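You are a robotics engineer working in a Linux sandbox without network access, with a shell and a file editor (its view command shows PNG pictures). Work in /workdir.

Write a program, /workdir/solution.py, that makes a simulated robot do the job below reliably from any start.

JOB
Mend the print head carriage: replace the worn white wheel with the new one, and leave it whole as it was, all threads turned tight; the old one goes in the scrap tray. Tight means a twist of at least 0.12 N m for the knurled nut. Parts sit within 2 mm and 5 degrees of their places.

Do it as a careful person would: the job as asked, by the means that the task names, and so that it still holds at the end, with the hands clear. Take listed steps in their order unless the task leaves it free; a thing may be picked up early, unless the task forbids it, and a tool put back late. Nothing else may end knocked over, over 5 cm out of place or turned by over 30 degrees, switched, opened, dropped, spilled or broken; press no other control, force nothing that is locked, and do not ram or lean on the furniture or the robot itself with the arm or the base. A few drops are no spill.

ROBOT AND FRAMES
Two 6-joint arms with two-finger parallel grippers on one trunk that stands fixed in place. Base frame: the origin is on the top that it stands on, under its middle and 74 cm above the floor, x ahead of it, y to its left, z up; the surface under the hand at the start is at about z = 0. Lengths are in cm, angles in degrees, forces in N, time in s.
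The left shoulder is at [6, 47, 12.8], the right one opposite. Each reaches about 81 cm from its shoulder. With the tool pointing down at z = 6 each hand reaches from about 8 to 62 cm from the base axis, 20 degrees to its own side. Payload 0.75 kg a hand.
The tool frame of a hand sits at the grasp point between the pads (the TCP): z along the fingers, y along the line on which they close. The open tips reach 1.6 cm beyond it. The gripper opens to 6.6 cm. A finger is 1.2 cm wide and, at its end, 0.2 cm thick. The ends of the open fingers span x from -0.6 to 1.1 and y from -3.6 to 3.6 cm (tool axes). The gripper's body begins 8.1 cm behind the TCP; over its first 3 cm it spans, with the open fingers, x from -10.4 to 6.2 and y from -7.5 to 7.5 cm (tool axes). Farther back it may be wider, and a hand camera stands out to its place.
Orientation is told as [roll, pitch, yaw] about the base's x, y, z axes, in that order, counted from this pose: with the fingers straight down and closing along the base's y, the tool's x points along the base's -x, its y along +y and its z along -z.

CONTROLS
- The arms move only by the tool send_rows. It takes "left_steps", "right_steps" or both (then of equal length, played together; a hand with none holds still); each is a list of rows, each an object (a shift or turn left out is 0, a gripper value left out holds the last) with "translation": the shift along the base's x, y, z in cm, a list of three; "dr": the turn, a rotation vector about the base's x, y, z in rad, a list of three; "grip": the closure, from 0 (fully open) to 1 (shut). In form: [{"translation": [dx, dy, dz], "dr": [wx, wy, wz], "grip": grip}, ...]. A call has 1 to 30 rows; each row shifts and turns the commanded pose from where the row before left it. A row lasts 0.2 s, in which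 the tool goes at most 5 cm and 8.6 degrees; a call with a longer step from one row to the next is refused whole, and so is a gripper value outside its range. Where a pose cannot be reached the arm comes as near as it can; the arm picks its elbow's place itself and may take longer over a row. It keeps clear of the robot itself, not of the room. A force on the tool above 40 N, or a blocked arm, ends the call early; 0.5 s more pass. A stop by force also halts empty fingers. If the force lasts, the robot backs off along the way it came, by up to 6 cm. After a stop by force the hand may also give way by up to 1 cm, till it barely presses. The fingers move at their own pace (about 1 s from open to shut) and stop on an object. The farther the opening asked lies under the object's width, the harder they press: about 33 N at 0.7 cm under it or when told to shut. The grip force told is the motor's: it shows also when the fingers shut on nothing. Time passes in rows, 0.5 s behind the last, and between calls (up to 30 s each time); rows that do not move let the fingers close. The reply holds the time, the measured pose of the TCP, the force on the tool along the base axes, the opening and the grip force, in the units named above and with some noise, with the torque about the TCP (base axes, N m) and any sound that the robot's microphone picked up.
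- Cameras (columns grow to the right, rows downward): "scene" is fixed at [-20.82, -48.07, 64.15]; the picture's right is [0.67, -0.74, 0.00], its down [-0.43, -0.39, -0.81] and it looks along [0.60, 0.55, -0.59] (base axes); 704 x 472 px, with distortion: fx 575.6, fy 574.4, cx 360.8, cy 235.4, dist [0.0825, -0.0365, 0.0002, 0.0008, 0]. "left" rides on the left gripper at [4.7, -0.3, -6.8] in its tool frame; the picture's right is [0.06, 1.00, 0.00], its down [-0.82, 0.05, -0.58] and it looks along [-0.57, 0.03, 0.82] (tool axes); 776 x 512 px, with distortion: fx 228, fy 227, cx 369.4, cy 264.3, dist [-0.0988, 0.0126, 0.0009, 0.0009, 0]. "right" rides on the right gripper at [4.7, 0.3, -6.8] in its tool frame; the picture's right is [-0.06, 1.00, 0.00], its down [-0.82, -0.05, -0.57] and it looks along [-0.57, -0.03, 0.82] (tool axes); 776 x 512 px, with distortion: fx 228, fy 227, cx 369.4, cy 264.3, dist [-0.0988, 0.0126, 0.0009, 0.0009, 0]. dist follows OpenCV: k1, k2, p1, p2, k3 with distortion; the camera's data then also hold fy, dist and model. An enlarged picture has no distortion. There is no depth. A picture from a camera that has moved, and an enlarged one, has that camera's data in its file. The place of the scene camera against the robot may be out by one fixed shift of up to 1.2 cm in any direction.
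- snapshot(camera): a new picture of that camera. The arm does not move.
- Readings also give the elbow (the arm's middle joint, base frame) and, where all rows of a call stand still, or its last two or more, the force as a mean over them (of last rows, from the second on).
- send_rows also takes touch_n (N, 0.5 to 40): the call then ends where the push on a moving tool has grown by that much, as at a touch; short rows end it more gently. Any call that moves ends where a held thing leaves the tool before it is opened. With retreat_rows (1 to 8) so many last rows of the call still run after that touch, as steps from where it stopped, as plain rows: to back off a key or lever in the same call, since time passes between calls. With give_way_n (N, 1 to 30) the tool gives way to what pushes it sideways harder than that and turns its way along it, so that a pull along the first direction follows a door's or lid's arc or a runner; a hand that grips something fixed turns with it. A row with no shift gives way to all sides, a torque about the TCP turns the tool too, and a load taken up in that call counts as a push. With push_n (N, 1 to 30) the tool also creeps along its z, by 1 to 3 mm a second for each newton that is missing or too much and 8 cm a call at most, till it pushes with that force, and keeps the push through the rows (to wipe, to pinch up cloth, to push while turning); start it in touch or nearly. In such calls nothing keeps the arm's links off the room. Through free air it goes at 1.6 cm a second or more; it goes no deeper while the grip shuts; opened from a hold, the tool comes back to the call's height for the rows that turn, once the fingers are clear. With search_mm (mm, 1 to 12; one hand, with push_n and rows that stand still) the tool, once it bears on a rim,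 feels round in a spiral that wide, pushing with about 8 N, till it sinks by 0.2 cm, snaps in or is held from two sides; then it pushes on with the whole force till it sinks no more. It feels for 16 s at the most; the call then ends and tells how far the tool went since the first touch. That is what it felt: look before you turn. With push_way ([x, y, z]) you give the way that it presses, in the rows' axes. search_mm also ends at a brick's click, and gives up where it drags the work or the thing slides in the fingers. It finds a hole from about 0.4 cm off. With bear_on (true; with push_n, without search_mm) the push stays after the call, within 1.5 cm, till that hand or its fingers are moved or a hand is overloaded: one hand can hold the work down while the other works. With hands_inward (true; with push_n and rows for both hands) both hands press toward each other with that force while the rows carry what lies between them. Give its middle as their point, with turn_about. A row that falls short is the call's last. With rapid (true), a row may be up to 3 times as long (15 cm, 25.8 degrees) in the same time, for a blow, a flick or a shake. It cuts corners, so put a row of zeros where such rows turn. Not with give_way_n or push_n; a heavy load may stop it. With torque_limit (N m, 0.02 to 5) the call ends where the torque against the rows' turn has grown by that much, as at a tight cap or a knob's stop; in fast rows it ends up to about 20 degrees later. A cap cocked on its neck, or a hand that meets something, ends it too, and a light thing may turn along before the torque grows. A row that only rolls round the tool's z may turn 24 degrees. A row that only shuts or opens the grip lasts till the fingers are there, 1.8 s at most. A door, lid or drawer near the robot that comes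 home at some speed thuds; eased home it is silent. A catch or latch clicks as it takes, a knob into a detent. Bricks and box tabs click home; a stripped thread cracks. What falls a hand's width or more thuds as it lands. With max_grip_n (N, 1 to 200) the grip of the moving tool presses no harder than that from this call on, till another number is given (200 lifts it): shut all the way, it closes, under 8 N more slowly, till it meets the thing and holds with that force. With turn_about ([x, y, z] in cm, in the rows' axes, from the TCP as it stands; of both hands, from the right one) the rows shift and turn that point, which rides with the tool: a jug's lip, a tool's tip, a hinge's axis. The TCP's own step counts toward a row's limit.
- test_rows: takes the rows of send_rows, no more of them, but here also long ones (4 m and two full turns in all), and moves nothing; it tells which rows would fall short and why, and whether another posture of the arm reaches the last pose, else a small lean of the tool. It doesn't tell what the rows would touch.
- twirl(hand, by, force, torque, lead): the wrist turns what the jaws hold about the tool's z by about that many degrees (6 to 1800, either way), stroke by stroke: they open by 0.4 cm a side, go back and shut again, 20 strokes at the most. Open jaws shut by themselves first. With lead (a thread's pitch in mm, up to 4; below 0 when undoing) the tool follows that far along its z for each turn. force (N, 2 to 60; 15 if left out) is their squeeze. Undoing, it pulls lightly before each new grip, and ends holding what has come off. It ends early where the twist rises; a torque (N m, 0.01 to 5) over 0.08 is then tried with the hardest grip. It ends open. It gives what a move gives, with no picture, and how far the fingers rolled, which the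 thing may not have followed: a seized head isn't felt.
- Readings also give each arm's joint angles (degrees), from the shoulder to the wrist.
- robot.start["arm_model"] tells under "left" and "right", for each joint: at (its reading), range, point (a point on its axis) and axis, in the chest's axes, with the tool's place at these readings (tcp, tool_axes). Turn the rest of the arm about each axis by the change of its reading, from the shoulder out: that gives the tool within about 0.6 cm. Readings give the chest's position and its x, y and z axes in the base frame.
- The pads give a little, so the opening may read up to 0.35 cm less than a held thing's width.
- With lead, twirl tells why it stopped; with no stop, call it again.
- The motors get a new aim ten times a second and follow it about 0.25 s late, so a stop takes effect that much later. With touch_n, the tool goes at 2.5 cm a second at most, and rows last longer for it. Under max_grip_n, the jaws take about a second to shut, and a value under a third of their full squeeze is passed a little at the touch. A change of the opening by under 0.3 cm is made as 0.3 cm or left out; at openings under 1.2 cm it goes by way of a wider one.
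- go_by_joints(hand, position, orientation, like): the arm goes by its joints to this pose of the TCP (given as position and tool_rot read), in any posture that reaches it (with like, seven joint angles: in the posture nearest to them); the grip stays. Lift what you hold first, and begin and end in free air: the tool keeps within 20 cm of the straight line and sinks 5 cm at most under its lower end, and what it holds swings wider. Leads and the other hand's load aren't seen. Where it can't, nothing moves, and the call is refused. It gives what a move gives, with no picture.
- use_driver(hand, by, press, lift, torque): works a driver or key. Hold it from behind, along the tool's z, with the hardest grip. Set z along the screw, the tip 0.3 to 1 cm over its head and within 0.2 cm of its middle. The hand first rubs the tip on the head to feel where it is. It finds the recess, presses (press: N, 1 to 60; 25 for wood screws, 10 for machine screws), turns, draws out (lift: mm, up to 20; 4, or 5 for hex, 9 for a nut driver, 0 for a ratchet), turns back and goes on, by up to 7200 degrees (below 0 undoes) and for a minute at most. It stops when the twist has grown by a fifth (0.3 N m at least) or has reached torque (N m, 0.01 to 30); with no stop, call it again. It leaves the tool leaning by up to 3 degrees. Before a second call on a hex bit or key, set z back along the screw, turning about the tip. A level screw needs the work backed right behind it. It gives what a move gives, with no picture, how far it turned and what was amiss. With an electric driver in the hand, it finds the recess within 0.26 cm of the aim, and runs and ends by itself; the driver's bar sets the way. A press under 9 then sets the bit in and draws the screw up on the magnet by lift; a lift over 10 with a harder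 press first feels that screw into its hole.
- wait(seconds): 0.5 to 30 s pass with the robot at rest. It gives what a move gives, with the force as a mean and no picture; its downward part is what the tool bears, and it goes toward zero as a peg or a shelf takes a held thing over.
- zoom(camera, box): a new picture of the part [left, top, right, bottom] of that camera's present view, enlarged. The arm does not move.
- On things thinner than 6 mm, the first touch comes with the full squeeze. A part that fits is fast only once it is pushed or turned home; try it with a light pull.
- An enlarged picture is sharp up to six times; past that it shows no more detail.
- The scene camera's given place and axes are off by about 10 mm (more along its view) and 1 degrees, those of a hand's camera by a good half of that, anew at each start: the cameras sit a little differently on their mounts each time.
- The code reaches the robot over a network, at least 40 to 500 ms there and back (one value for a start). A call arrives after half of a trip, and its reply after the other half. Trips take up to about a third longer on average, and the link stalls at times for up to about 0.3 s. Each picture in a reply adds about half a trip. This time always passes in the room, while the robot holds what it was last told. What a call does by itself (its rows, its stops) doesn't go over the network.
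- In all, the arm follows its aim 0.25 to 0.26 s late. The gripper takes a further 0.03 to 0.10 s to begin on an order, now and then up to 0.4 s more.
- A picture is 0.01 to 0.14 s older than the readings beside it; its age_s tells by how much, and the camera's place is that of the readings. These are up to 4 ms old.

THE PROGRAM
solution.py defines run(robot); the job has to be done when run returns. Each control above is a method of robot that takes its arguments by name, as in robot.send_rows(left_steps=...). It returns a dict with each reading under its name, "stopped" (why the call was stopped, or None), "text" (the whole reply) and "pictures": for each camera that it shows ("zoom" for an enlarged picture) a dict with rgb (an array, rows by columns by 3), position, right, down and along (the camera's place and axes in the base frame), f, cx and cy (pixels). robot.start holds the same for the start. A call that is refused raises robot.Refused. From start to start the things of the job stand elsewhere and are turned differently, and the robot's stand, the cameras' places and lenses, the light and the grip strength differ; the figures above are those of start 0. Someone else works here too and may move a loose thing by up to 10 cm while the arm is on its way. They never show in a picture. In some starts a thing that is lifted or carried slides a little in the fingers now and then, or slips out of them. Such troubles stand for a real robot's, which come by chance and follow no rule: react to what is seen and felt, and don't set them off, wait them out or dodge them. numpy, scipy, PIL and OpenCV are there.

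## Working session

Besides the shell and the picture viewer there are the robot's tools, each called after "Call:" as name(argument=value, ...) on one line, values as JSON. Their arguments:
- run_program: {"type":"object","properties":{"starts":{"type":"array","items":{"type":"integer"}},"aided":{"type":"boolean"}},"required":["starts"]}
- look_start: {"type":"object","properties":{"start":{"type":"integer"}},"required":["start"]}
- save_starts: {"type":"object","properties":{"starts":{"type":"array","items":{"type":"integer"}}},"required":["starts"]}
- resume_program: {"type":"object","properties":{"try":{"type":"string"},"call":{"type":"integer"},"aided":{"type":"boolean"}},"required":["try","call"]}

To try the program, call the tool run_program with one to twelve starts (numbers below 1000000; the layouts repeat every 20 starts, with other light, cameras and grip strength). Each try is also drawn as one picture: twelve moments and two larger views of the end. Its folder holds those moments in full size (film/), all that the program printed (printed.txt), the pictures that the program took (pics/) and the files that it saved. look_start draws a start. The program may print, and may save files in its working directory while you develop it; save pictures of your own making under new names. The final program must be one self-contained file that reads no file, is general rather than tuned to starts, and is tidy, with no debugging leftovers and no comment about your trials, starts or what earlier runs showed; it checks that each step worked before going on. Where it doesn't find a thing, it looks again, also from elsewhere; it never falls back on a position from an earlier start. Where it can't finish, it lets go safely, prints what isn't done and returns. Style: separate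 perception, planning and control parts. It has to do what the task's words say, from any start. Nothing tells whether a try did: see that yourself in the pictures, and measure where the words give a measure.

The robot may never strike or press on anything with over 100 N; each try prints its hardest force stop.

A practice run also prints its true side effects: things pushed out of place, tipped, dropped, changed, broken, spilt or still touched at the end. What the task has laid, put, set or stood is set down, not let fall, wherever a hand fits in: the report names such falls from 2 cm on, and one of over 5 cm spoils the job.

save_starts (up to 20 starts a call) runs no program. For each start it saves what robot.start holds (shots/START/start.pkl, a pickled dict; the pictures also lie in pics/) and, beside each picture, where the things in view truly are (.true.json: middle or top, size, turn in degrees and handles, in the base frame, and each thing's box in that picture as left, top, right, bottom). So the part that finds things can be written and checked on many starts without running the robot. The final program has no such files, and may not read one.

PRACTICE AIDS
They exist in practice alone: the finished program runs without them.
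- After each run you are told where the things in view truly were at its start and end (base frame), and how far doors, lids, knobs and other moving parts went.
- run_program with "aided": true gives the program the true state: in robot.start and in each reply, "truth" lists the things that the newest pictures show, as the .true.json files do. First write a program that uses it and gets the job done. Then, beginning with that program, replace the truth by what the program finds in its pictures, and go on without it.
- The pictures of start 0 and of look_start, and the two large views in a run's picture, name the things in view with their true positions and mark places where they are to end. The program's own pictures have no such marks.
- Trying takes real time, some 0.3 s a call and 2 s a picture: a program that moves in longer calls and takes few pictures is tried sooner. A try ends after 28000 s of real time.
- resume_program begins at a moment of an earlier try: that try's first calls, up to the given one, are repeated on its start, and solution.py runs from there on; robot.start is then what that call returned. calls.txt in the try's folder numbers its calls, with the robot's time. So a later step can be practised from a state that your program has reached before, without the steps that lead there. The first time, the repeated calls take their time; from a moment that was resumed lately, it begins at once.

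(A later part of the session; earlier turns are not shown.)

```bash
cd /workdir && cat src/45_eyes.py src/60_run.py dev/hooks.py dev/build.py dev/res.py dev/again.py
```

```text
# ----------------------------------------------------------------------------
# Looking with the hand cameras
# ----------------------------------------------------------------------------

class Eyes:
    """Keeps the bench's poses and the arms' calibration true to what the hand cameras show."""

    def __init__(self, bench):
        self.bench = bench
        self.raised = 0.0

    def hand_solids(self, arm, without=None):
        """The fingers and what they hold, in the camera's frame."""
        solids = fingers(arm.opening)
        for part in self.bench.parts:
            if part.state == IN_HAND and part is not without:
                solids = solids + placed(part.kind.solids, part.local)
        return placed(solids, inverse(arm.mount))

    def top_view(self, arm, view, height=0.5):
        return TopView(view, arm.camera, height, self.hand_solids(arm))

    def fit_fingers(self, arm):
        view = arm.zoom(carry(arm.pose, corners_of(fingers(arm.opening)[::2])), 0.9)
        fit = find_fingers(view, arm.opening, inverse(arm.mount))
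        #DEV
        note('fingers', arm.side, fit.share, view=view)
        #END
        return fit

    def calibrate(self, arm, fit):
        """Correct the arm by a fit of the cradle."""
        cradle = self.bench.cradle
        tool = cradle @ inverse(fit.pose) @ inverse(arm.mount)
        lever = np.eye(6)
        lever[:3, 3:] = np.cross(np.eye(3), tool[:3, 3] - cradle[:3, 3]).T
        lever = lever @ np.kron(np.eye(2), cradle[:3, :3])
        #DEV
        self.innovation = gap_between(arm.pose, tool)
        #END
        arm.learn(tool, lever @ fit.spread @ lever.T + np.diag([0.01] * 3 + [0.001] * 3) ** 2)

    def meet_assembly(self, arm, top):
        """Find the assembly from afar; the first sight of it fixes its place in the bench's frame."""
        bench = self.bench
        solids = CRADLE + bench.carriage_solids()
        for place in spot_cradle(top)[:2]:
            view = arm.zoom([(*place, 4.0)], 12.0)
            fit = find_assembly(view, arm.camera, solids, place, self.hand_solids(arm))
            seen = arm.camera @ fit.pose
            #DEV
            note('assembly', arm.side, fit.share, fit.count, seen[:3, 3], heading(seen), lean(seen), view=view)
            #END
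            if fit.share < 0.6 or fit.count < 150 or lean(seen) > 12 or abs(seen[2, 3]) > 5:
                continue
            if bench.cradle is None:
                upright = make_pose(rotation=about_z(heading(seen)))
                offset = (upright @ inverse(fit.pose))[:2, 3]
                bench.cradle = bench.carriage = make_pose((*(arm.camera[:2, 3] - offset), 0)) @ upright
            self.calibrate(arm, fit)
            return True
        return False

    def inspect(self, arm):
        """Look at the assembly, and correct the arm and the carriage's pose. Gives the view."""
        bench = self.bench
        loose, hand = bench.carriage_solids(), self.hand_solids(arm)
        whole = CRADLE + placed(loose, inverse(bench.cradle) @ bench.carriage)
        view = arm.zoom(carry(bench.cradle, corners_of(whole)), 0.5)
        guess = inverse(arm.camera) @ bench.cradle
        fit = fit_pose(view, whole, guess, (0.5, 0.5, 0.5, 2, 2, 2), hand, 0.5)
        if fit.share < 0.6:
            guess = centre_on_colours(view, whole, guess, hand)[0]
            fit = max(fit, fit_pose(view, whole, guess, (2, 2, 2, 5, 5, 5), hand, 0.9), key=lambda fit: fit.share)
        #DEV
        view.marks.clear()
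        #END
        fixed = fit_pose(view, CRADLE, fit.pose, (1, 1, 1, 3, 3, 3), hand + placed(whole[len(CRADLE):], fit.pose))
        if fixed.share < 0.5 or fixed.count < 40:
            #DEV
            note('inspect failed', fit.share, fixed.share, fixed.count, view=view)
            #END
            raise Mishap("the cradle is not seen where it should be")
        self.calibrate(arm, fixed)
        to_camera = inverse(arm.camera)
        others = hand + placed(CRADLE, to_camera @ bench.cradle)
        free = fit_pose(view, loose, to_camera @ bench.cradle, (0.2, 0.2, 0.3, 3, 3, 2), others, 0.3)
        studs = carry(arm.camera @ free.pose, np.c_[STUDS, np.full(3, STUD_TOP)])
        self.raised = float(studs[:, 2].max() - STUD_TOP)
        if self.raised < 0.12:
            #DEV
            view.marks.pop()
            #END
            free = fit_pose(view, loose, to_camera @ bench.cradle, (0.15, 0.15, 0.03, 0.2, 0.2, 1.5), others, 0.2)
        bench.carriage = arm.camera @ free.pose
        #DEV
        note('inspect', fixed.share, free.share, 'inn', deg(self.innovation), 'car', deg(gap_between(bench.cradle, bench.carriage)), 'up', self.raised, view=view)
        #END
        return view

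    def gauge_seated(self, arm, view, part, play=0.04):
        """Refit a part that sits on its studs; tells whether it is there."""
        bench, to_camera = self.bench, inverse(arm.camera)
        others = self.hand_solids(arm) + placed(bench.scenery(without=part), to_camera)
        leeway = (play, play, 0.4, 1, 1, 0.01 if part.kind.round else 0.5)
        guess = to_camera @ bench.carriage @ part.seat(part.local[2, 3])
        fit = fit_pose(view, part.kind.solids, guess, leeway, others, min(part.kind.search, 0.35))
        local = inverse(to_camera @ bench.carriage) @ fit.pose
        #DEV
        note('seated', part.name, fit.share, fit.count, local[:3, 3] - part.seat()[:3, 3], lean(local), view=view)
        #END
        if fit.share < 0.5 or fit.count < 15:
            return False
        part.local = local
        return True

    def gauge_held(self, arm, part):
        """Refit the part in the fingers, in which it may have slid or swung; tells whether it is seen."""
        kind = part.kind
        view = arm.zoom(carry(arm.pose @ part.local, corners_of(kind.solids)), 0.9)
        others = self.hand_solids(arm, without=part) + placed(self.bench.scenery(), inverse(arm.camera))
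        middle = make_pose((0, 0, kind.tips + 0.3))
        solids = placed(kind.solids, inverse(middle))
        leeway = (0.3, 0.05, 0.3, 1, 6, 0.01 if kind.round else 1.5)

        def refit(x, z, swing):
            guess = inverse(arm.mount) @ part.local @ middle @ make_pose((x, 0, z), turn([0, np.radians(swing), 0]))
            return fit_pose(view, solids, guess, leeway, others, min(kind.search, 0.35))

        fit = refit(0, 0, 0)
        if fit.share < 0.6:
            fits = [refit(x, z, swing) for x in (-0.35, 0, 0.35) for z in (-0.3, 0.0) for swing in (-15, 0, 15)]
            fit = max([fit, *fits], key=lambda fit: fit.share * (fit.count >= 30))
        local = arm.mount @ fit.pose @ inverse(middle)
        #DEV
        view.marks[:] = []; fit_pose(view, solids, fit.pose, leeway, others)
        note('held', part.name, fit.share, fit.count, deg(gap_between(part.local, local)), local[:3, 3], lean(local), view=view)
        #END
        if fit.share < 0.45 or fit.count < 30:
            return False
        part.local = local
        return True

    def pick_out_worn(self, arm):
        """The wheel on the carriage whose tyre is clearly the lightest, or None."""
        bench, view = self.bench, self.inspect(arm)
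        to_camera = inverse(arm.camera)
        lights = [tyre_lightness(view, to_camera @ bench.pose_of(wheel),
                                 self.hand_solids(arm) + placed(bench.scenery(without=wheel), to_camera))
                  for wheel in bench.wheels]
        #DEV
        note('lights', np.array(lights))
        #END
        darkest, middle, lightest = sorted(lights)
        return bench.wheels[lights.index(lightest)] if darkest > 0 and lightest > 1.4 * middle else None

    def scan(self, arm, place, radius=13.0):
        """Bring the map round a place up to date. Gives the view, and whether it shows the whole tray."""
        bench, to_camera = self.bench, inverse(arm.camera)
        view = arm.zoom([(*place[:2], 0.5)], radius)
        hiding = self.hand_solids(arm) + placed(bench.scenery(), to_camera)
        tray = spot_tray(TopView(view, arm.camera, 0.7 * TRAY_RIM, hiding))
        if tray is not None:
            bench.tray = tray
        top = TopView(view, arm.camera, 0.5, hiding + placed(bench.table_solids(), to_camera))
        bench.bare = np.where(top.seen & (np.linalg.norm(GRID - place[:2], axis=-1) < radius), top.table, bench.bare)
        bench.find_clutter()
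        #DEV
        note('scan', place[:2], 'tray', None if tray is None else tray[:2, 3], view=view); show_map(bench)
        #END
        return view, tray is not None

    def sightings(self, arm, view, part, place, radius):
        """Points round a place, at its height, over which the part may be; the nearest first."""
        bench, kind, to_camera = self.bench, part.kind, inverse(arm.camera)
        if kind.seat == WHEEL_SEAT:
            plane = to_camera @ make_pose(place + [0, 0, kind.height])
            spots = [place[:2] + spot for spot in spot_wheels(view, plane, radius, kind.paint)[:4]]
        else:
            others = self.hand_solids(arm) + placed(bench.scenery(), to_camera)
            spots = spot_coloured(TopView(view, arm.camera, place[2] + 0.8 * kind.height, others), kind)
        taken = [other.local[:2, 3] for other in bench.parts
                 if other is not part and other.kind is kind and other.state == ON_TABLE]
        spots = [spot for spot in spots if length(spot - place[:2]) < 1.5 * radius
                 and all(length(spot - other) > 1.5 for other in taken)]
        return [np.r_[spot, place[2]] for spot in sorted(spots, key=lambda spot: length(spot - place[:2]))]

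    def examine(self, arm, part, place):
        """Look closely for a part that stands on a level surface at this point. Gives its pose, or None."""
        kind, radius, to_camera = part.kind, part.kind.radius + 2.5, inverse(arm.camera)
        view = arm.zoom([place + [0, 0, 0.7]], radius)
        others = self.hand_solids(arm) + placed(self.bench.scenery(), to_camera)
        spots = self.sightings(arm, view, part, place, radius)
        for spot in spots:
            leeway = (0.6, 0.6, 0.02, 0.1, 0.1, 0.01 if kind.round else 10)
            fit = max((fit_pose(view, kind.solids, to_camera @ pose, leeway, others, kind.search)
                       for pose in resting_poses(kind, spot)), key=lambda fit: fit.share)
            leeway = (0.3, 0.3, 0.4, 0.5, 0.5, 0.01 if kind.round else 3)
            fit = fit_pose(view, kind.solids, fit.pose, leeway, others, 0.1)
            pose = arm.camera @ fit.pose
            #DEV
            view.marks[:] = []; fit_pose(view, kind.solids, fit.pose, leeway, others)
            note('examine', part.name, fit.share, fit.count, pose[:3, 3], view=view)
            #END
            if fit.share > 0.55 and fit.count > 30 and abs(pose[2, 3] - place[2]) < 0.04 * length(fit.pose[:3, 3]):
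                return make_pose(pose[:3, 3], about_z(heading(pose)))
        #DEV
        note('examine failed', part.name, spots, view=view)
        #END
        return None



# ----------------------------------------------------------------------------
# The job
# ----------------------------------------------------------------------------

TRIES = 5


def attempt(robot, what, action, *parts):
    """Do one thing; tells whether it worked."""
    try:
        action(*parts)
        return True
    except (Mishap, robot.Refused, np.linalg.LinAlgError) as trouble:
        print("Trouble (%s): %s" % (what, trouble))
        #DEV
        note('TROUBLE', what, trouble)
        #END
        return False


def mend(robot, bench, worker):
    """Take step after step as the state of the bench calls for, until all is in place or a step keeps failing."""
    actions = {"find": worker.find, "take off": worker.take_off, "set aside": worker.set_aside,
               "pick out the match of": worker.pick_out_worn, "scrap": worker.scrap, "pick up": worker.pick_up,
               "put on": worker.put_on, "seat": worker.seat, "tighten": worker.tighten}
    begun = collections.Counter()
    while bench.next_step() is not None:
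        verb, part = bench.next_step()
        what = "%s %s" % (verb, part.name)
        begun[what] += 1
        if begun[what] > TRIES:
            return
        #DEV
        checkpoint(what)
        #END
        if not attempt(robot, what, actions[verb], part):
            attempt(robot, "get clear", worker.recover)


def run(robot):
    bench = Bench()
    worker = Worker(robot, bench)
    #DEV
    bench, worker = adopt(bench, worker)
    #END
    if bench.bare.any() or any(attempt(robot, "survey", worker.survey) for _ in range(2)):
        mend(robot, bench, worker)
    if bench.held is not None:
        attempt(robot, "put down " + bench.held.name, worker.set_aside, bench.held)
    attempt(robot, "park", worker.park, worker.arm)
    left = bench.not_done()
    print("Not done: " + "; ".join(left) if left else "The wheel is replaced and the nuts are tight.")
import pickle,base64,zlib,traceback
np.set_printoptions(precision=2,suppress=True,linewidth=200)
class Log:
    def __init__(s,robot): s.r=robot; s.start=robot.start; s.Refused=robot.Refused; s.calls=[]; s.n=0; s.t=0; s.states={}
    def __getattr__(s,name):
        if name.startswith('__'): raise AttributeError(name)
        def f(**k):
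            if name in('zoom','snapshot') and JOB[0] is not None: s.states[s.n+1]=freeze(JOB[0])
            r=getattr(s.r,name)(**k); s.n+=1; s.t=r.get('time',s.t)
            s.calls.append((s.n,name,k,{a:b for a,b in r.items() if a not in('pictures','text')})); return r
        return f
    def save(s): pickle.dump(({a:b for a,b in s.start.items() if a!='pictures'},s.calls),open('log.pkl','wb')); open('states.z','wb').write(zlib.compress(pickle.dumps(s.states)))
def draw(v):
    im=np.ascontiguousarray(v.rgb.clip(0,255).astype(np.uint8)[:,:,::-1])
    for px,n,off,hit in v.marks:
        for p,h in zip(px,hit): cv2.circle(im,tuple(np.round(p*16).astype(int)),12,(0,255,0) if h else (255,0,255),-1,cv2.LINE_AA,4)
    return im
NOTES=[]; ROBOT=[None]; JOB=[None]
def note(*a,view=None):
    r=ROBOT[0]; line='%d %.0fs '%(r.n,r.t)+' '.join('%.2f'%x if isinstance(x,(float,np.floating)) else str(x) for x in a)
    NOTES.append(line); open('notes.txt','a').write(line+'\n')
    if view is not None:
        view.tag=getattr(view,'tag',None) or 'v%04d_%s.jpg'%(r.n,a[0].split()[0]); cv2.imwrite(view.tag,draw(view))
def deg(g): return np.r_[g[:3]*10,np.degrees(g[3:])].round(1)
def show_map(b):
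    im=np.zeros(GRID.shape[:2]+(3,),np.uint8); im[b.bare]=(110,150,180)
    for x,y,z in b.tops(np.array([30,0]),99): cv2.circle(im,(int((y+50)/CELL),int(x/CELL)),1,(255-int(z*9),0,int(z*9)),-1)
    cv2.imwrite('map%04d.png'%ROBOT[0].n,im[::-1,::-1])
def truth_near(reply,pose):
    t=reply.get('truth')
    if not t: return ''
    t=t if isinstance(t,list) else sum(t.values(),[])
    t=[x for x in t if x['name'] in('wheel','worn white wheel','knurled nut','wheel brace')]
    if not t: return ''
    x=min(t,key=lambda x:length(np.array(x['centre'])-pose[:3,3]-[0,0,.6]))
    return '<%s %s y%s t%s>'%(x['name'][-5:],x['centre'],x['yaw'],x['tilt'])
KINDS=[NUTS,WHEELS,WORN_WHEELS,BRACES]
def freeze(job):
    b=job.bench; P=lambda p:dict(vars(p),kind=[k is p.kind for k in KINDS].index(True))
    return dict(parts=[P(p) for p in b.parts],bench={k:v for k,v in vars(b).items() if k not in('nuts','wheels','brace','spare','parts','worn')},
      arms=[dict({k:v for k,v in vars(a).items() if k not in('robot','reply','lens','chain')},chain=vars(a.chain),lens=dict(a.lens,rgb=a.lens['rgb'].shape)) for a in job.arms],
      arm=job.arms.index(job.arm) if job.arm else None,worn=b.parts.index(b.worn) if b.worn else None,n=ROBOT[0].n)
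def thaw(d,robot):
    job=Worker.__new__(Worker); job.bench=b=Bench(); job.eyes=Eyes(b); vars(b).update(d['bench']); job.arms=[]
    for p,v in zip(b.parts,d['parts']): vars(p).update(v,kind=KINDS[v['kind']])
    for v in d['arms']:
        a=Arm.__new__(Arm); vars(a).update(v); a.chain=Kinematics.__new__(Kinematics); vars(a.chain).update(v['chain']); a.lens['rgb']=np.zeros(v['lens']['rgb'],np.uint8); a.robot=robot; job.arms.append(a)
        if a.side+'_position' in robot.start: a.note(robot.start)
    job.arm=job.arms[d['arm']] if d['arm'] is not None else None; b.worn=b.parts[d['worn']] if d['worn'] is not None else None; robot.n=d['n']
    return job
STATE=None; STOP=None
class Enough(Exception): pass
def checkpoint(what):
    open('state%04d.txt'%ROBOT[0].n,'wb').write(base64.b64encode(zlib.compress(pickle.dumps(freeze(JOB[0]))))); note('===',what)
    if STOP and what.startswith(STOP): raise Enough()
def adopt(bench,worker):
    JOB[0]=thaw(pickle.loads(zlib.decompress(base64.b64decode(STATE))),ROBOT[0]) if STATE else worker
    return JOB[0].bench,JOB[0]
_run=run; _Worker_init=Worker.__init__
def run(robot):
    robot=ROBOT[0]=Log(robot)
    if STATE: Worker.__init__=lambda *a:None
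    try: _run(robot); note('=== end')
    except Enough: print('enough')
    except Exception as e:
        note(traceback.format_exc()); print('CRASH',repr(e))
    finally: robot.save()
"""build.py final | build.py dev [extra.py]"""
import sys,glob,re
mode=sys.argv[1]
text=''.join(open(f).read() for f in sorted(glob.glob('/workdir/src/*.py')))
if mode=='final':
    text=re.sub(r'(?ms)^[ ]*#DEV\n.*?^[ ]*#END\n','',text)
else:
    text+='\n'+open('/workdir/dev/hooks.py').read()
    for f in sys.argv[2:]: text+='\n'+open(f).read()
compile(text,'solution.py','exec')
open('/workdir/solution.py','w').write(text)
print(len(text.splitlines()),'lines')
"""res.py run_folder call [stop-prefix] [extra.py]: build a solution that resumes there"""
import sys,os
d,k=sys.argv[1],int(sys.argv[2]); stop=sys.argv[3] if len(sys.argv)>3 and sys.argv[3]!='-' else None
open('/workdir/dev/_res.py','w').write("STATE='%s'; STOP=%r\n"%(open(d+'/state%04d.txt'%k).read(),stop))
os.system('python3 /workdir/dev/build.py dev /workdir/dev/_res.py '+' '.join(sys.argv[4:]))
"""Offline: job state and picture at a zoom/snapshot call of a run."""
import json,sys,os,pickle,glob,zlib
from PIL import Image
for f in sorted(glob.glob('/workdir/src/*.py')): exec(compile(open(f).read(),f,'exec'))
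exec(open('/workdir/dev/hooks.py').read())
def note(*a,view=None):
    if not QUIET[0]: print(' '.join('%.2f'%x if isinstance(x,(float,np.floating)) else str(x) for x in a))
    if view is not None: LASTVIEW[0]=view
LASTVIEW=[None]; QUIET=[False]
class Fake:
    def __init__(s,pic): s.pic=pic; s.start={}; s.n=0; s.t=0
    def zoom(s,**k): return {'pictures':{'zoom':s.pic}}
    def snapshot(s,camera): return {'pictures':{camera:s.pic}}
_C={}
def run_data(d):
    if d not in _C:
        calls=pickle.load(open(d+'/log.pkl','rb'))[1]; states=pickle.loads(zlib.decompress(open(d+'/states.z','rb').read()))
        z=[c[0] for c in calls if c[1]=='zoom']; zp=sorted(glob.glob(d+'/pics/*_zoom.png'),key=lambda f:int(os.path.basename(f).split('_')[0]))
        files=dict(zip(z,zp[len(zp)-len(z):]))
        for side in('left','right'):
            z=[c[0] for c in calls if c[1]=='snapshot' and c[2]['camera']==side]; zp=sorted(glob.glob(d+'/pics/*_%s.png'%side),key=lambda f:int(os.path.basename(f).split('_')[0]))
            files.update(zip(z,zp[len(zp)-len(z):]))
        _C[d]=({c[0]:c for c in calls},states,files)
    return _C[d]
def at(d,n):
    calls,states,files=run_data(d); f=files[n][:-4]
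    p=json.load(open(f+'.json')); p['rgb']=np.array(Image.open(f+'.png').convert('RGB'))
    robot=ROBOT[0]=Fake(p); job=thaw(copy.deepcopy(states[n]),robot)
    side=calls[n][2]['camera']; arm=[a for a in job.arms if a.side==side][0]
    return job,arm,View(p,arm.gains)
def looks(d,word):
    return [int(l.split()[0]) for l in open(d+'/notes.txt') if word in l and l[0].isdigit()]
```

```bash
cd /workdir && cat src/50_job.py
```

```text
# ----------------------------------------------------------------------------
# Control: the steps of the job
# ----------------------------------------------------------------------------

WRIST_END = 166.0
TWIST_LIMIT = 0.15


def above(pose, height):
    return make_pose((0, 0, height)) @ pose


class Worker:
    """Carries out single steps with one arm at a time; each step raises a Mishap unless it has worked."""

    def __init__(self, robot, bench):
        self.bench, self.eyes = bench, Eyes(bench)
        self.arms = [Arm(robot, "left"), Arm(robot, "right")]
        self.arm = None

    # -- getting about

    def own_side(self, arm, x, y, z):
        return tool_pose((x, y if arm.side == "left" else -y, z), 0)

    def park(self, arm):
        goal = self.own_side(arm, 17, 35, 27)
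        arm.move(*([goal] if self.bench.cradle is None else self.bench.route(arm, arm.pose, goal)), step=4)

    def use(self, arm):
        """Bring this arm into play, and the other one out of its way."""
        if self.arm not in (None, arm):
            self.park(self.arm)
        self.arm = arm
        return arm

    def best_arm(self, *needs):
        """The arm that reaches some places best; each comes with the spare reach that it calls for."""
        def rating(arm):
            spares = [arm.spare_reach(tool_pose(place, 0)) - spare for place, spare in needs]
            worst = min(spares)
            return min(worst, 2.5) + 0.01 * worst + 0.5 * (arm is self.arm) + 3 * min(spares[0], 0)
        return max(self.arms, key=rating)

    def stud_need(self, part):
        return carry(self.bench.carriage @ part.seat(12.5), (0, 0, 0)), 1.5

    def travel(self, goal):
        arm = self.arm
        arm.move(*self.bench.route(arm, arm.pose, arm.within_reach(goal, 1.0)), step=3.0)

    def rise(self):
        pose = self.arm.pose
        self.arm.move(self.arm.within_reach(above(pose, max(13.0 - pose[2, 3], 0)), 0.5), step=0.8)

    def look_down(self, place, height=CRUISE):
        """Bring the camera over a place, the hand turned so that it has room, and scan the table there."""
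        arm = self.arm
        poses = [arm.within_reach(tool_pose((*place[:2], height), yaw) @ make_pose((-0.1 * height, 0, 0)))
                 for yaw in range(0, 360, 30)]
        self.travel(poses[self.bench.best_pose(arm, poses, self.bench.spare)])
        return self.eyes.scan(arm, place)

    # -- surveying and seeking

    def survey(self):
        """Calibrate both arms, find the assembly, and map the table."""
        tops = []
        self.park(self.arms[1])
        for arm in self.arms:
            self.use(arm)
            mount_fit, met, views = None, False, []
            for x, y in ((25, 19), (16, 19), (35, 14), (25, 8), (30, 30)):
                if met and mount_fit.share > 0.75 and len(views) >= 3:
                    break
                arm.move(self.own_side(arm, x, y, 29), step=4)
                if not views:
                    arm.gains = white_balance(arm.snapshot())
                if mount_fit is None or mount_fit.share < 0.88:
                    arm.open_to(4.0)
                    fit = self.eyes.fit_fingers(arm)
                    arm.open_to(WIDE_OPEN)
                    if mount_fit is None or fit.share > mount_fit.share:
                        mount_fit, arm.mount = fit, inverse(fit.pose)
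                views.append((arm.snapshot(), arm.joints))
                met = met or self.eyes.meet_assembly(arm, self.eyes.top_view(arm, views[-1][0]))
            if not met:
                raise Mishap("the %s hand does not find the carriage" % arm.side)
            hand = self.eyes.hand_solids(arm)
            tops += [TopView(view, arm.pose_at(joints) @ arm.mount, 0.5, hand) for view, joints in views]
        self.read_map(tops)

    def read_map(self, tops):
        bench = self.bench
        trays = [tray for tray in map(spot_tray, tops) if tray is not None]
        if trays:
            middle = np.median([tray[:3, 3] for tray in trays], axis=0)
            bench.tray = min(trays, key=lambda tray: length(tray[:3, 3] - middle))
        spots = [spot for top in tops for spot in spot_dark_discs(top)] or [bench.cradle[:2, 3]]
        likely = max(spots, key=lambda spot: sum(length(spot - other) < 2 for other in spots)
                     - 0.1 * length(spot - bench.cradle[:2, 3]))
        bench.spare.local = make_pose((*likely, 0))
        bench.bare = np.any([top.table for top in tops], axis=0)
        bench.find_clutter()
        #DEV
        note('map', bench.cradle[:3, 3], heading(bench.cradle), 'tray', None if bench.tray is None else bench.tray[:2, 3], 'wheel', bench.spare.local[:2, 3], np.array(spots).round(1).tolist())
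        show_map(bench)
        #END

    def sight_on_table(self, part, place):
        """Look closely for a part near a place on the table, and note what is seen."""
        pose = self.eyes.examine(self.arm, part, np.r_[place[:2], 0])
        part.state, part.local = (LOST, part.local) if pose is None else (ON_TABLE, pose)
        self.bench.find_clutter()
        return pose is not None

    def sight_on_stud(self, part):
        """Look whether a part that fell over the carriage has slid down its studs."""
        self.use(self.best_arm(self.stud_need(part)))
        self.travel(self.bench.carriage @ tool_pose(part.seat(CRUISE)[:3, 3], 0))
        last = part.local
        view = self.eyes.inspect(self.arm)
        part.state, part.local = ON_CARRIAGE, part.seat(NUT_FREE if part.kind is NUTS else None)
        if not self.eyes.gauge_seated(self.arm, view, part):
            part.state, part.local = LOST, last
        return part.state == ON_CARRIAGE

    def find(self, part):
        bench, last = self.bench, part.local[:3, 3]
        fell_on_carriage = last[2] > WHEEL_SEAT - 1 and length(last[:2] - self.stud_need(part)[0][:2]) < 1.5
        if fell_on_carriage and self.sight_on_stud(part):
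            return
        for lookout in bench.lookouts(last):
            arm = self.use(self.best_arm(((*lookout, 12.0), -6.0)))
            if arm.opening < WIDE_OPEN - 0.3:
                arm.open_to(WIDE_OPEN)
            view, _ = self.look_down(lookout, 21.0)
            for spot in self.eyes.sightings(arm, view, part, np.r_[lookout, 0], 13.0):
                if self.sight_on_table(part, spot):
                    return
                self.use(self.best_arm(((*spot[:2], 12.0), -6.0)))
                self.look_down(spot)
                if self.sight_on_table(part, spot):
                    return
        raise Mishap("%s is nowhere to be seen" % part.name)

    def pick_out_worn(self, spare):
        bench = self.bench
        self.use(self.best_arm((carry(bench.cradle, (0, 0, 15)), 1.0))).open_to(WIDE_OPEN)
        for x, yaw in ((-4, 0), (4, 180), (0, 45), (0, -45)):
            self.travel(bench.cradle @ tool_pose((x, 0, 15), yaw))
            bench.worn = self.eyes.pick_out_worn(self.arm)
            if bench.worn is not None:
                bench.worn.name, bench.worn.kind, spare.stud = "the worn wheel", WORN_WHEELS, bench.worn.stud
                return
        raise Mishap("no wheel on the carriage looks white")

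    # -- gripping

    def shut_on(self, part):
        arm = self.arm
        arm.open_to(0)
        #DEV
        if not part.fills(arm.opening): note('shut', part.name, arm.opening, arm.reading('grasp_force'))
        #END
        if not part.fills(arm.opening):
            arm.open_to(part.gape)
            raise Mishap("the fingers did not close on " + part.name)

    def take_hold(self, part):
        """Shut the fingers on a part, and note how it sits between them."""
        self.arm.rest()
        self.shut_on(part)
        local = inverse(self.arm.pose) @ self.bench.pose_of(part)
        if part.kind.round:
            local[:3, :3] = local[:3, :3] @ about_z(-np.degrees(np.arctan2(local[1, 0], local[1, 1])))
        local[1, 3] = 0
        part.state, part.local, part.home = IN_HAND, local, False

    def check_held(self, part):
        if not part.fills(self.arm.opening):
            raise Mishap(part.name + " slipped out of the fingers")
        if not self.eyes.gauge_held(self.arm, part):
            raise Mishap(part.name + " is not seen in the fingers")

    def let_go(self, part, state, local):
        self.arm.rest()
        self.arm.open_to(part.gape)
        part.state, part.local = state, local

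    def recover(self):
        """After a mishap, take stock of what the hand holds, and get it clear of the work."""
        arm, part = self.arm, self.bench.held
        if part is not None and not part.fills(arm.opening):
            part.state, part.local = LOST, arm.pose @ part.local
        if self.bench.held is None and arm.opening < 3.2:
            arm.open_to(3.6)
        self.rise()

    # -- work on the table

    def pick_up(self, part):
        bench = self.bench
        onward = ((*bench.tray[:2, 3], 2.5), -6.0) if part is bench.worn else self.stud_need(part)
        arm = self.use(self.best_arm(((*part.local[:2, 3], 2.0), -5.0), onward))
        arm.open_to(part.gape + 0.6)
        self.look_down(part.local[:3, 3])
        for close in (False, True):
            if not self.sight_on_table(part, part.local[:3, 3]):
                raise Mishap(part.name + " is not where it was")
            grips = [part.local @ grip for grip in part.grips((0, -12, 12, -24, 24))]
            goal = grips[bench.best_pose(arm, grips, part)]
            if not close:
                arm.move(arm.within_reach(above(goal, arm.pose[2, 3] - goal[2, 3]), 1.0),
                         arm.within_reach(above(goal, 4.5), 1.0))
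        #DEV
        note('pick', part.name, arm.side, goal[:3, 3], tool_yaw(goal), lean(goal), 'room', clearance(goal, part.gape, bench.tops(goal[:3, 3], without=part)), 'spare', arm.spare_reach(goal))
        #END
        arm.move(above(goal, 2.0), step=1.0)
        arm.settle(above(goal, 2.0), 0.15, 3)
        arm.move(above(goal, 0.1), step=0.5)
        arm.settle(goal, 0.1)
        self.take_hold(part)
        arm.move(above(arm.pose, 2.5), step=0.8)

    def lay_down(self, part, place):
        """Set the held part down at this pose, let go and rise a little. Gives its pose."""
        arm, bench = self.arm, self.bench
        self.check_held(part)
        poses = [arm.within_reach(place @ make_pose(rotation=about_z(yaw)) @ inverse(part.local), 1.5)
                 for yaw in part.yaws]
        goal = poses[bench.best_pose(arm, poses, part)]
        goal = above(goal, place[2, 3] - carry(goal @ part.local, corners_of(part.kind.solids))[:, 2].min())
        #DEV
        note('lay', part.name, arm.side, goal[:3, 3], tool_yaw(goal), lean(goal), 'room', clearance(goal, part.gape, bench.tops(goal[:3, 3], without=part)), 'spare', arm.spare_reach(goal))
        #END
        arm.move(arm.within_reach(above(goal, arm.pose[2, 3] - goal[2, 3]), 1.0), above(goal, 2.5))
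        arm.settle(above(goal, 1.2), 0.25, 2)
        for _ in range(3):
            arm.move(above(goal, -0.5), step=0.3, free=False)
            if arm.pose[2, 3] < goal[2, 3] + 0.15:
                break
        #DEV
        note('down', deg(gap_between(goal, arm.pose)), truth_near(arm.reply, arm.pose @ part.local))
        #END
        pose = arm.pose @ part.local
        self.let_go(part, LOST, make_pose((*pose[:2, 3], place[2, 3]), about_z(heading(pose))))
        arm.move(arm.within_reach(above(arm.pose, 4.0), 0.5), step=1.0)

    def set_aside(self, part, arms=None):
        for _ in range(4):
            place = self.bench.free_place(part, arms or [self.arm])
            if place is None:
                break
            self.look_down(place[:3, 3])
            if self.bench.is_free(place, part):
                self.lay_down(part, place)
                if not self.sight_on_table(part, part.local[:3, 3]):
                    raise Mishap(part.name + " does not stand where it was put")
                return
        raise Mishap("there is no room on the table for " + part.name)

    def scrap(self, wheel):
        arm, bench = self.arm, self.bench
        last = bench.cradle if bench.tray is None else bench.tray
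        for lookout in bench.lookouts(last[:3, 3]):
            if arm.spare_reach(tool_pose((*lookout, 21.0), 0)) > -14 and self.look_down(lookout, 21.0)[1]:
                break
        else:
            raise Mishap("the scrap tray is nowhere to be seen")
        if arm.spare_reach(tool_pose((*bench.tray[:2, 3], 2.5), 0)) < -6.5:
            return self.set_aside(wheel, self.arms)
        self.look_down(bench.tray[:3, 3])
        self.lay_down(wheel, bench.tray @ make_pose((0, 0, TRAY_FLOOR)))
        pose = self.eyes.examine(arm, wheel, wheel.local[:3, 3])
        if pose is None or np.any(np.abs((inverse(bench.tray) @ pose)[:2, 3]) > (4.5, 3.3)):
            raise Mishap("the worn wheel is not seen in the tray")
        wheel.state, wheel.local = IN_TRAY, pose

    # -- work on the carriage

    def gauge(self, part):
        if not self.eyes.gauge_seated(self.arm, self.eyes.inspect(self.arm), part):
            part.state, part.local = LOST, self.bench.pose_of(part)
            raise Mishap(part.name + " is not seen on the carriage")

    def upright(self, part):
        """Pose of a part that is on its studs."""
        return self.bench.carriage @ part.seat(part.local[2, 3])

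    def reach_for(self, part, wrist):
        """Bring the open fingers round a part that is on the carriage."""
        arm, grips = self.arm, part.grips()
        grip = grips[self.bench.best_pose(arm, [self.upright(part) @ grip for grip in grips], part, False, wrist)]
        goal = self.upright(part) @ grip
        self.travel(above(goal, 13.0 - goal[2, 3]))
        arm.open_to(part.gape)
        self.gauge(part)
        goal = self.upright(part) @ grip
        arm.settle(above(goal, 12.6 - goal[2, 3]), 0.15, 3)
        arm.move(above(goal, 0.1), step=0.6)
        arm.settle(goal, 0.07)

    def centre_on(self, nut, offset=0.0):
        arm = self.arm
        goal = tool_pose(carry(self.upright(nut), (0, 0, nut.kind.tips + FINGER_REACH)), tool_yaw(arm.pose))
        aside = arm.settle(goal @ make_pose((-offset, 0, 0)), 0.07, 6, tip=(0, 0, 1.0))
        #DEV
        self.centred = deg(gap_between(goal, arm.pose))
        #END
        if aside > 0.3:
            raise Mishap("the hand does not come to rest round " + nut.name)

    def stroke(self, nut, angle, **options):
        """Grip a nut, turn it by about this angle and let go. Gives the turn, and whether the twist ended it."""
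        arm = self.arm
        if abs(arm.joints[5] + angle) > WRIST_END + 4:
            arm.roll_to(-np.sign(angle) * WRIST_END)
        self.centre_on(nut)
        self.shut_on(nut)
        begin = arm.joints[5]
        stopped = arm.roll_to(np.clip(begin + angle, -WRIST_END, WRIST_END), **options)
        turned, kept = arm.joints[5] - begin, nut.fills(arm.opening)
        #DEV
        note('stroke', round(turned), stopped, arm.opening, self.centred, arm.reading('moment')[2], truth_near(arm.reply, self.bench.pose_of(nut)), arm.reply.get('sound', ''))
        #END
        arm.open_to(nut.gape)
        nut.local = nut.seat(np.clip(nut.local[2, 3] - turned / 360 * THREAD_PITCH, NUT_SEAT, NUT_FREE))
        if not kept:
            raise Mishap("the fingers slid off " + nut.name)
        return turned, stopped

    def unscrew(self, nut):
        """Turn a nut until it has run off its thread."""
        for _ in range(5):
            needed = int(np.ceil(((NUT_FREE - nut.local[2, 3]) / THREAD_PITCH * 360 + 80) / (2 * WRIST_END)))
            for _ in range(np.clip(needed, 1, 4)):
                self.stroke(nut, -2 * WRIST_END)
            self.gauge(nut)
            if needed <= 4 and nut.local[2, 3] > NUT_FREE - 0.06:
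                return
        raise Mishap(nut.name + " does not come loose")

    def tighten(self, nut):
        """Run a nut down until the twist has stopped the wrist twice in a row with the nut on its seat."""
        arm = self.use(self.best_arm(self.stud_need(nut)))
        if length((inverse(arm.pose) @ self.upright(nut))[:3, 3] - [0, 0, nut.kind.tips + FINGER_REACH]) > 1.0:
            self.reach_for(nut, -150)
        firm = False
        for count in range(14):
            left = (nut.local[2, 3] - NUT_SEAT) / THREAD_PITCH * 360
            if count % 3 == 0 or left < 700:
                self.gauge(nut)
                left = (nut.local[2, 3] - NUT_SEAT) / THREAD_PITCH * 360
            if left > 520:
                self.stroke(nut, 2 * WRIST_END, torque_limit=TWIST_LIMIT + 0.05)
                continue
            angle = 70 if firm else np.clip(left + 140, 120, 300)
            turned, stopped = self.stroke(nut, angle, step=6.0 if firm else 10.5, torque_limit=TWIST_LIMIT)
            if firm and stopped and turned < 50 and left < 300:
                nut.home = True
                return self.rise()
            firm = stopped
        raise Mishap(nut.name + " does not get tight")

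    def over_studs(self, part, height, yaw=0.0):
        """Pose of the tool that holds a part on the line of its studs, with its underside at this height."""
        return self.bench.carriage @ part.seat(height) @ make_pose(rotation=about_z(yaw)) @ inverse(part.local)

    def held_height(self, part):
        return (inverse(self.bench.carriage) @ self.arm.pose @ part.local)[2, 3]

    def held_yaw(self, part):
        return heading(inverse(self.bench.carriage) @ self.arm.pose @ part.local) if part.kind.round else 0.0

    def lead_down(self, part):
        """Slide the held part down its studs as far as it goes freely, and let go."""
        arm, yaw = self.arm, self.held_yaw(part)
        depth = NUT_FREE if part.kind is NUTS else part.kind.seat
        for _ in range(14):
            height = self.held_height(part)
            if height < depth + 0.15:
                break
            arm.follow([self.over_studs(part, max(height - 0.5, depth - 0.15), yaw)], lead=0.85, free=False)
        #DEV
        note('  end', deg(gap_between(self.over_studs(part, depth, yaw), arm.pose)), truth_near(arm.reply, arm.pose @ part.local))
        #END
        self.let_go(part, ON_CARRIAGE, part.seat(depth))

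    def draw_off(self, part):
        """Draw a part up off its studs; it is put back if the carriage comes along."""
        arm, bench = self.arm, self.bench
        self.take_hold(part)
        carriage, start, yaw = bench.carriage, self.held_height(part), self.held_yaw(part)
        for _ in range(20):
            height = self.held_height(part)
            if height > STUD_TOP + 0.4:
                return
            step = 0.25 if height < start + 0.35 else 0.5
            arm.follow([self.over_studs(part, height + step, yaw)], free=False)
            self.eyes.inspect(arm)
            if self.eyes.raised > 0.28:
                break
            bench.carriage = carriage
        #DEV
        note('caught', self.eyes.raised, truth_near(arm.reply, arm.pose @ part.local))
        #END
        bench.carriage = carriage
        arm.move(self.over_studs(part, max(self.held_height(part) - self.eyes.raised - 0.1, start), yaw), step=0.3)
        self.let_go(part, ON_CARRIAGE, part.seat(start))
        raise Mishap(part.name + " does not come off its studs")

    def take_off(self, part):
        bench, needs = self.bench, [self.stud_need(part)]
        if part is bench.worn and bench.tray is not None:
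            needs.append(((*bench.tray[:2, 3], 2.5), -6.0))
        arm = self.use(self.best_arm(*needs))
        if part.kind is NUTS:
            self.reach_for(part, 150)
            self.unscrew(part)
            self.centre_on(part, PAD_MIDDLE)
        else:
            self.reach_for(part, arm.wrist_at(bench.cradle @ tool_pose((0, 0, 0), 0)))
        self.draw_off(part)

    def put_on(self, part):
        """Bring the held part over its studs, feel it onto their tips and lead it down."""
        arm, bench = self.arm, self.bench
        poses = [self.over_studs(part, STUD_TOP + 1.0, yaw) for yaw in part.yaws]
        wrist = -150 if part.kind is NUTS else arm.wrist_at(bench.cradle @ tool_pose((0, 0, 0), 0))
        best = bench.best_pose(arm, poses, part, False, wrist)
        if arm.spare_reach(poses[best]) < 1.0:
            return self.set_aside(part, self.arms)
        yaw = part.yaws[best]
        self.travel(above(poses[best], 0.8))
        arm.settle(poses[best], 0.2, 2)
        for _ in range(8):
            self.eyes.inspect(arm)
            self.check_held(part)
            tip = part.local[:3, 3]
            aside = arm.settle(self.over_studs(part, STUD_TOP + 0.3, yaw), 0.045, 10, tip)
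            #DEV
            note('over', aside, deg(gap_between(self.over_studs(part, STUD_TOP + 0.3, yaw), arm.pose)), truth_near(arm.reply, arm.pose @ part.local))
            #END
            for _ in range(3):
                goal = self.over_studs(part, STUD_TOP - 0.5, yaw)
                if length((carry(goal, tip) - carry(arm.pose, tip))[:2]) > 0.1:
                    break
                arm.nudge(goal, arm.SHOULDER, tip, rows=4)
                #DEV
                note('  in', deg(gap_between(self.over_studs(part, STUD_TOP, yaw) @ part.local, arm.pose @ part.local)), truth_near(arm.reply, arm.pose @ part.local))
                #END
                if self.held_height(part) < STUD_TOP - 0.36:
                    return self.lead_down(part)
            arm.move(self.over_studs(part, STUD_TOP + 0.6, yaw), step=0.4)
        raise Mishap(part.name + " does not go onto its studs")

    def seat(self, part):
        """See that a wheel or the brace has gone all the way down; if not, lead it down again."""
        self.rise()
        self.gauge(part)
        if part.local[2, 3] > part.kind.seat + 0.13:
            self.reach_for(part, None)
            self.take_hold(part)
            self.lead_down(part)
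            raise Mishap(part.name + " had stuck on its studs")
        part.home = True
```

```bash
cd /workdir && python3 dev/build.py dev
```

```text
1809 lines
```

Call:
run_program(starts=[5,1,9], aided=true)

```text
start 5: the program ran to its end; ended at 600 s after 398 calls; force stops 0; side effects: none; picture: runs/014_start5/film.png
truly, at the start (base frame, cm): wheel middle [32.5, -9.0, 0.5], turned -155.0 degrees; wheel middle [27.0, 2.6, 6.0], turned -90.0 degrees; wheel middle [27.0, -2.6, 6.0], turned -90.0 degrees; wheel brace middle [24.0, 0.0, 7.4], turned -90.0 degrees; knurled nut middle [21.0, 0.0, 9.1], turned -90.0 degrees; knurled nut middle [27.0, 2.6, 9.1], turned -90.0 degrees; knurled nut middle [27.0, -2.6, 9.1], turned -90.0 degrees; worn white wheel middle [21.0, 0.0, 6.0], turned -90.0 degrees; scrap top [25.4, 12.3, 0.4], turned 172.0 degrees; scrap tray middle [25.4, 12.3, 1.1], turned 172.0 degrees; carriage leaflet middle [52.0, 4.7, 13.3], turned -81.0 degrees; spare print head middle [24.0, 0.0, 5.3], turned -90.0 degrees; motor pinion middle [29.0, -37.0, 0.7], turned -90.0 degrees; belt pulley middle [36.5, -37.5, 0.7], turned -90.0 degrees; double gear middle [21.0, -36.0, 1.2], turned -90.0 degrees; output gear middle [30.0, -45.0, 2.0], turned -90.0 degrees
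truly, at the end (base frame, cm): wheel middle [32.5, -9.0, 0.5], turned -155.0 degrees; wheel middle [25.8, 4.8, 5.0], turned 61.0 degrees; wheel middle [27.2, -0.2, 5.0], turned -81.0 degrees; wheel brace middle [24.2, 1.6, 7.3], turned -75.0 degrees; knurled nut middle [22.0, -14.2, 0.7], turned 15.0 degrees; knurled nut middle [26.7, 5.0, 8.0], turned -71.0 degrees; knurled nut middle [16.0, -12.3, 0.7], turned 3.0 degrees; worn white wheel middle [21.0, 0.8, 6.9], turned -76.0 degrees; scrap top [25.4, 12.3, 0.4], turned 172.0 degrees; double gear middle [21.0, -36.0, 1.2], turned -90.0 degrees; double gear middle [21.0, -45.0, 1.2], turned -90.0 degrees; motor pinion middle [29.0, -37.0, 0.7], turned -90.0 degrees; motor shaft middle [22.5, -56.4, 6.9], turned to -0.0 degrees (shut 0.0, open 360.0); output gear middle [30.0, -45.0, 2.0], turned -90.0 degrees; belt pulley middle [36.5, -37.5, 0.7], turned -90.0 degrees; gearbox frame middle [22.5, -62.0, 6.1], turned -90.0 degrees
truly, parts that move: motor shaft turns from 0 (shut) to 360 (open) degrees: -0 at the start, -0 to -0 on the way, -0 at the end
Trouble (take off nut 3): the hand does not come to rest round nut 3
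Trouble (take off nut 3): nut 3 is not seen on the carriage
Trouble (find nut 3): row 1 steps farther than a row can; nothing moved
Trouble (find nut 3): nut 3 is nowhere to be seen
Trouble (find nut 3): nut 3 is nowhere to be seen
Trouble (find nut 3): nut 3 is nowhere to be seen
Trouble (find nut 3): nut 3 is nowhere to be seen
Not done: the worn wheel is still on the carriage; nut 1 is off and on the table; nut 2 is off and on the table; nut 3 is off and lost

start 1: the program ran to its end; ended at 905 s after 735 calls; force stops 0; side effects: none; picture: runs/014_start1/film.png
truly, at the start (base frame, cm): wheel middle [12.6, -15.8, 0.5], turned 82.0 degrees; wheel middle [27.0, 2.6, 6.0], turned -90.0 degrees; wheel middle [27.0, -2.6, 6.0], turned -90.0 degrees; wheel brace middle [24.0, 0.0, 7.4], turned -90.0 degrees; knurled nut middle [21.0, 0.0, 9.1], turned -90.0 degrees; knurled nut middle [27.0, 2.6, 9.1], turned -90.0 degrees; knurled nut middle [27.0, -2.6, 9.1], turned -90.0 degrees; worn white wheel middle [21.0, 0.0, 6.0], turned -90.0 degrees; scrap top [31.0, 11.8, 0.4], turned 10.0 degrees; scrap tray middle [31.0, 11.8, 1.1], turned 10.0 degrees; spare print head middle [24.0, 0.0, 5.3], turned -90.0 degrees; carriage leaflet middle [53.0, -9.3, 13.3], turned -89.0 degrees; motor pinion middle [29.0, -37.0, 0.7], turned -90.0 degrees; double gear middle [21.0, -36.0, 1.2], turned -90.0 degrees; belt pulley middle [36.5, -37.5, 0.7], turned -90.0 degrees; output gear middle [30.0, -45.0, 2.0], turned -90.0 degrees
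truly, at the end (base frame, cm): wheel middle [12.6, -15.8, 0.5], turned 82.0 degrees; wheel middle [26.9, 2.7, 6.0], turned -90.0 degrees; wheel middle [27.0, -2.5, 6.0], turned -91.0 degrees; wheel brace middle [20.6, 22.8, 0.9], turned -91.0 degrees; knurled nut middle [22.4, -14.1, 0.7], turned 15.0 degrees; knurled nut middle [19.1, 13.8, 0.7], turned -15.0 degrees; knurled nut middle [29.3, -13.7, 0.7], turned 46.0 degrees; worn white wheel middle [21.0, 0.0, 6.0], turned -78.0 degrees; scrap top [31.0, 11.8, 0.4], turned 10.0 degrees; double gear middle [21.0, -36.0, 1.2], turned -90.0 degrees; double gear middle [21.0, -45.0, 1.2], turned -90.0 degrees; motor pinion middle [29.0, -37.0, 0.7], turned -90.0 degrees; motor shaft middle [22.5, -56.4, 6.9], turned to -0.0 degrees (shut 0.0, open 360.0); output gear middle [30.0, -45.0, 2.0], turned -90.0 degrees; belt pulley middle [36.5, -37.5, 0.7], turned -90.0 degrees; ball bearing middle [38.0, -45.5, 0.5], turned -90.0 degrees
truly, parts that move: motor shaft turns from 0 (shut) to 360 (open) degrees: -0 at the start, -0 to -0 on the way, -0 at the end
Trouble (take off the brace): the brace does not come off its studs
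Trouble (take off the brace): the brace does not come off its studs
Trouble (take off the worn wheel): the worn wheel does not come off its studs
Trouble (take off the worn wheel): the worn wheel does not come off its studs
Trouble (take off the worn wheel): the worn wheel does not come off its studs
Trouble (take off the worn wheel): the worn wheel does not come off its studs
Trouble (take off the worn wheel): the worn wheel does not come off its studs
Not done: the worn wheel is still on the carriage; nut 1 is off and on the table; nut 2 is off and on the table; nut 3 is off and on the table; the brace is off and on the table

start 9: the program ran to its end; ended at 768 s after 574 calls; force stops 0; side effects: none; picture: runs/014_start9/film.png
truly, at the start (base frame, cm): wheel middle [21.3, -15.1, 0.5], turned 164.0 degrees; wheel middle [27.0, 2.6, 6.0], turned -90.0 degrees; wheel middle [27.0, -2.6, 6.0], turned -90.0 degrees; wheel brace middle [24.0, 0.0, 7.4], turned -90.0 degrees; knurled nut middle [21.0, 0.0, 9.1], turned -90.0 degrees; knurled nut middle [27.0, 2.6, 9.1], turned -90.0 degrees; knurled nut middle [27.0, -2.6, 9.1], turned -90.0 degrees; worn white wheel middle [21.0, 0.0, 6.0], turned -90.0 degrees; scrap top [26.4, 12.4, 0.4], turned 173.0 degrees; spare print head middle [24.0, 0.0, 5.3], turned -90.0 degrees; scrap tray middle [26.4, 12.4, 1.1], turned 173.0 degrees; carriage leaflet middle [52.8, -0.9, 13.3], turned -93.0 degrees; motor pinion middle [29.0, -37.0, 0.7], turned -90.0 degrees; belt pulley middle [36.5, -37.5, 0.7], turned -90.0 degrees; double gear middle [21.0, -36.0, 1.2], turned -90.0 degrees; output gear middle [30.0, -45.0, 2.0], turned -90.0 degrees
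truly, at the end (base frame, cm): wheel middle [21.3, -15.1, 0.5], turned 164.0 degrees; wheel middle [27.0, 2.6, 6.0], turned -90.0 degrees; wheel middle [26.9, -2.6, 6.0], turned -91.0 degrees; wheel brace middle [14.7, 21.7, 0.9], turned -90.0 degrees; knurled nut middle [15.1, -11.8, 0.7], turned 45.0 degrees; knurled nut middle [14.0, 11.9, 0.7], turned 3.0 degrees; knurled nut middle [28.2, -14.4, 0.7], turned 46.0 degrees; worn white wheel middle [21.9, -3.3, 5.2], turned 120.0 degrees; scrap top [26.4, 12.4, 0.4], turned 173.0 degrees; double gear middle [21.0, -36.0, 1.2], turned -90.0 degrees; double gear middle [21.0, -45.0, 1.2], turned -90.0 degrees; motor pinion middle [29.0, -37.0, 0.7], turned -90.0 degrees; motor shaft middle [22.5, -56.4, 6.9], turned to -0.0 degrees (shut 0.0, open 360.0); output gear middle [30.0, -45.0, 2.0], turned -90.0 degrees; belt pulley middle [36.5, -37.5, 0.7], turned -90.0 degrees; ball bearing middle [38.0, -45.5, 0.5], turned -90.0 degrees
truly, parts that move: motor shaft turns from 0 (shut) to 360 (open) degrees: -0 at the start, -0 to -0 on the way, -0 at the end
Trouble (take off the worn wheel): the worn wheel does not come off its studs
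Trouble (take off the worn wheel): the worn wheel does not come off its studs
Trouble (take off the worn wheel): the worn wheel is not seen on the carriage
Trouble (pick up the worn wheel): the worn wheel is not where it was
Trouble (pick up the worn wheel): the worn wheel is not where it was
Trouble (pick up the worn wheel): the worn wheel is not where it was
Trouble (pick up the worn wheel): the worn wheel is not where it was
Trouble (pick up the worn wheel): the worn wheel is not where it was
Not done: the worn wheel is not in the scrap tray; the new wheel is not on the carriage but on the table; the brace is not on the carriage but on the table; nut 1 is not on the carriage but on the table; nut 2 is not on the carriage but on the table; nut 3 is not on the carriage but on the table
```

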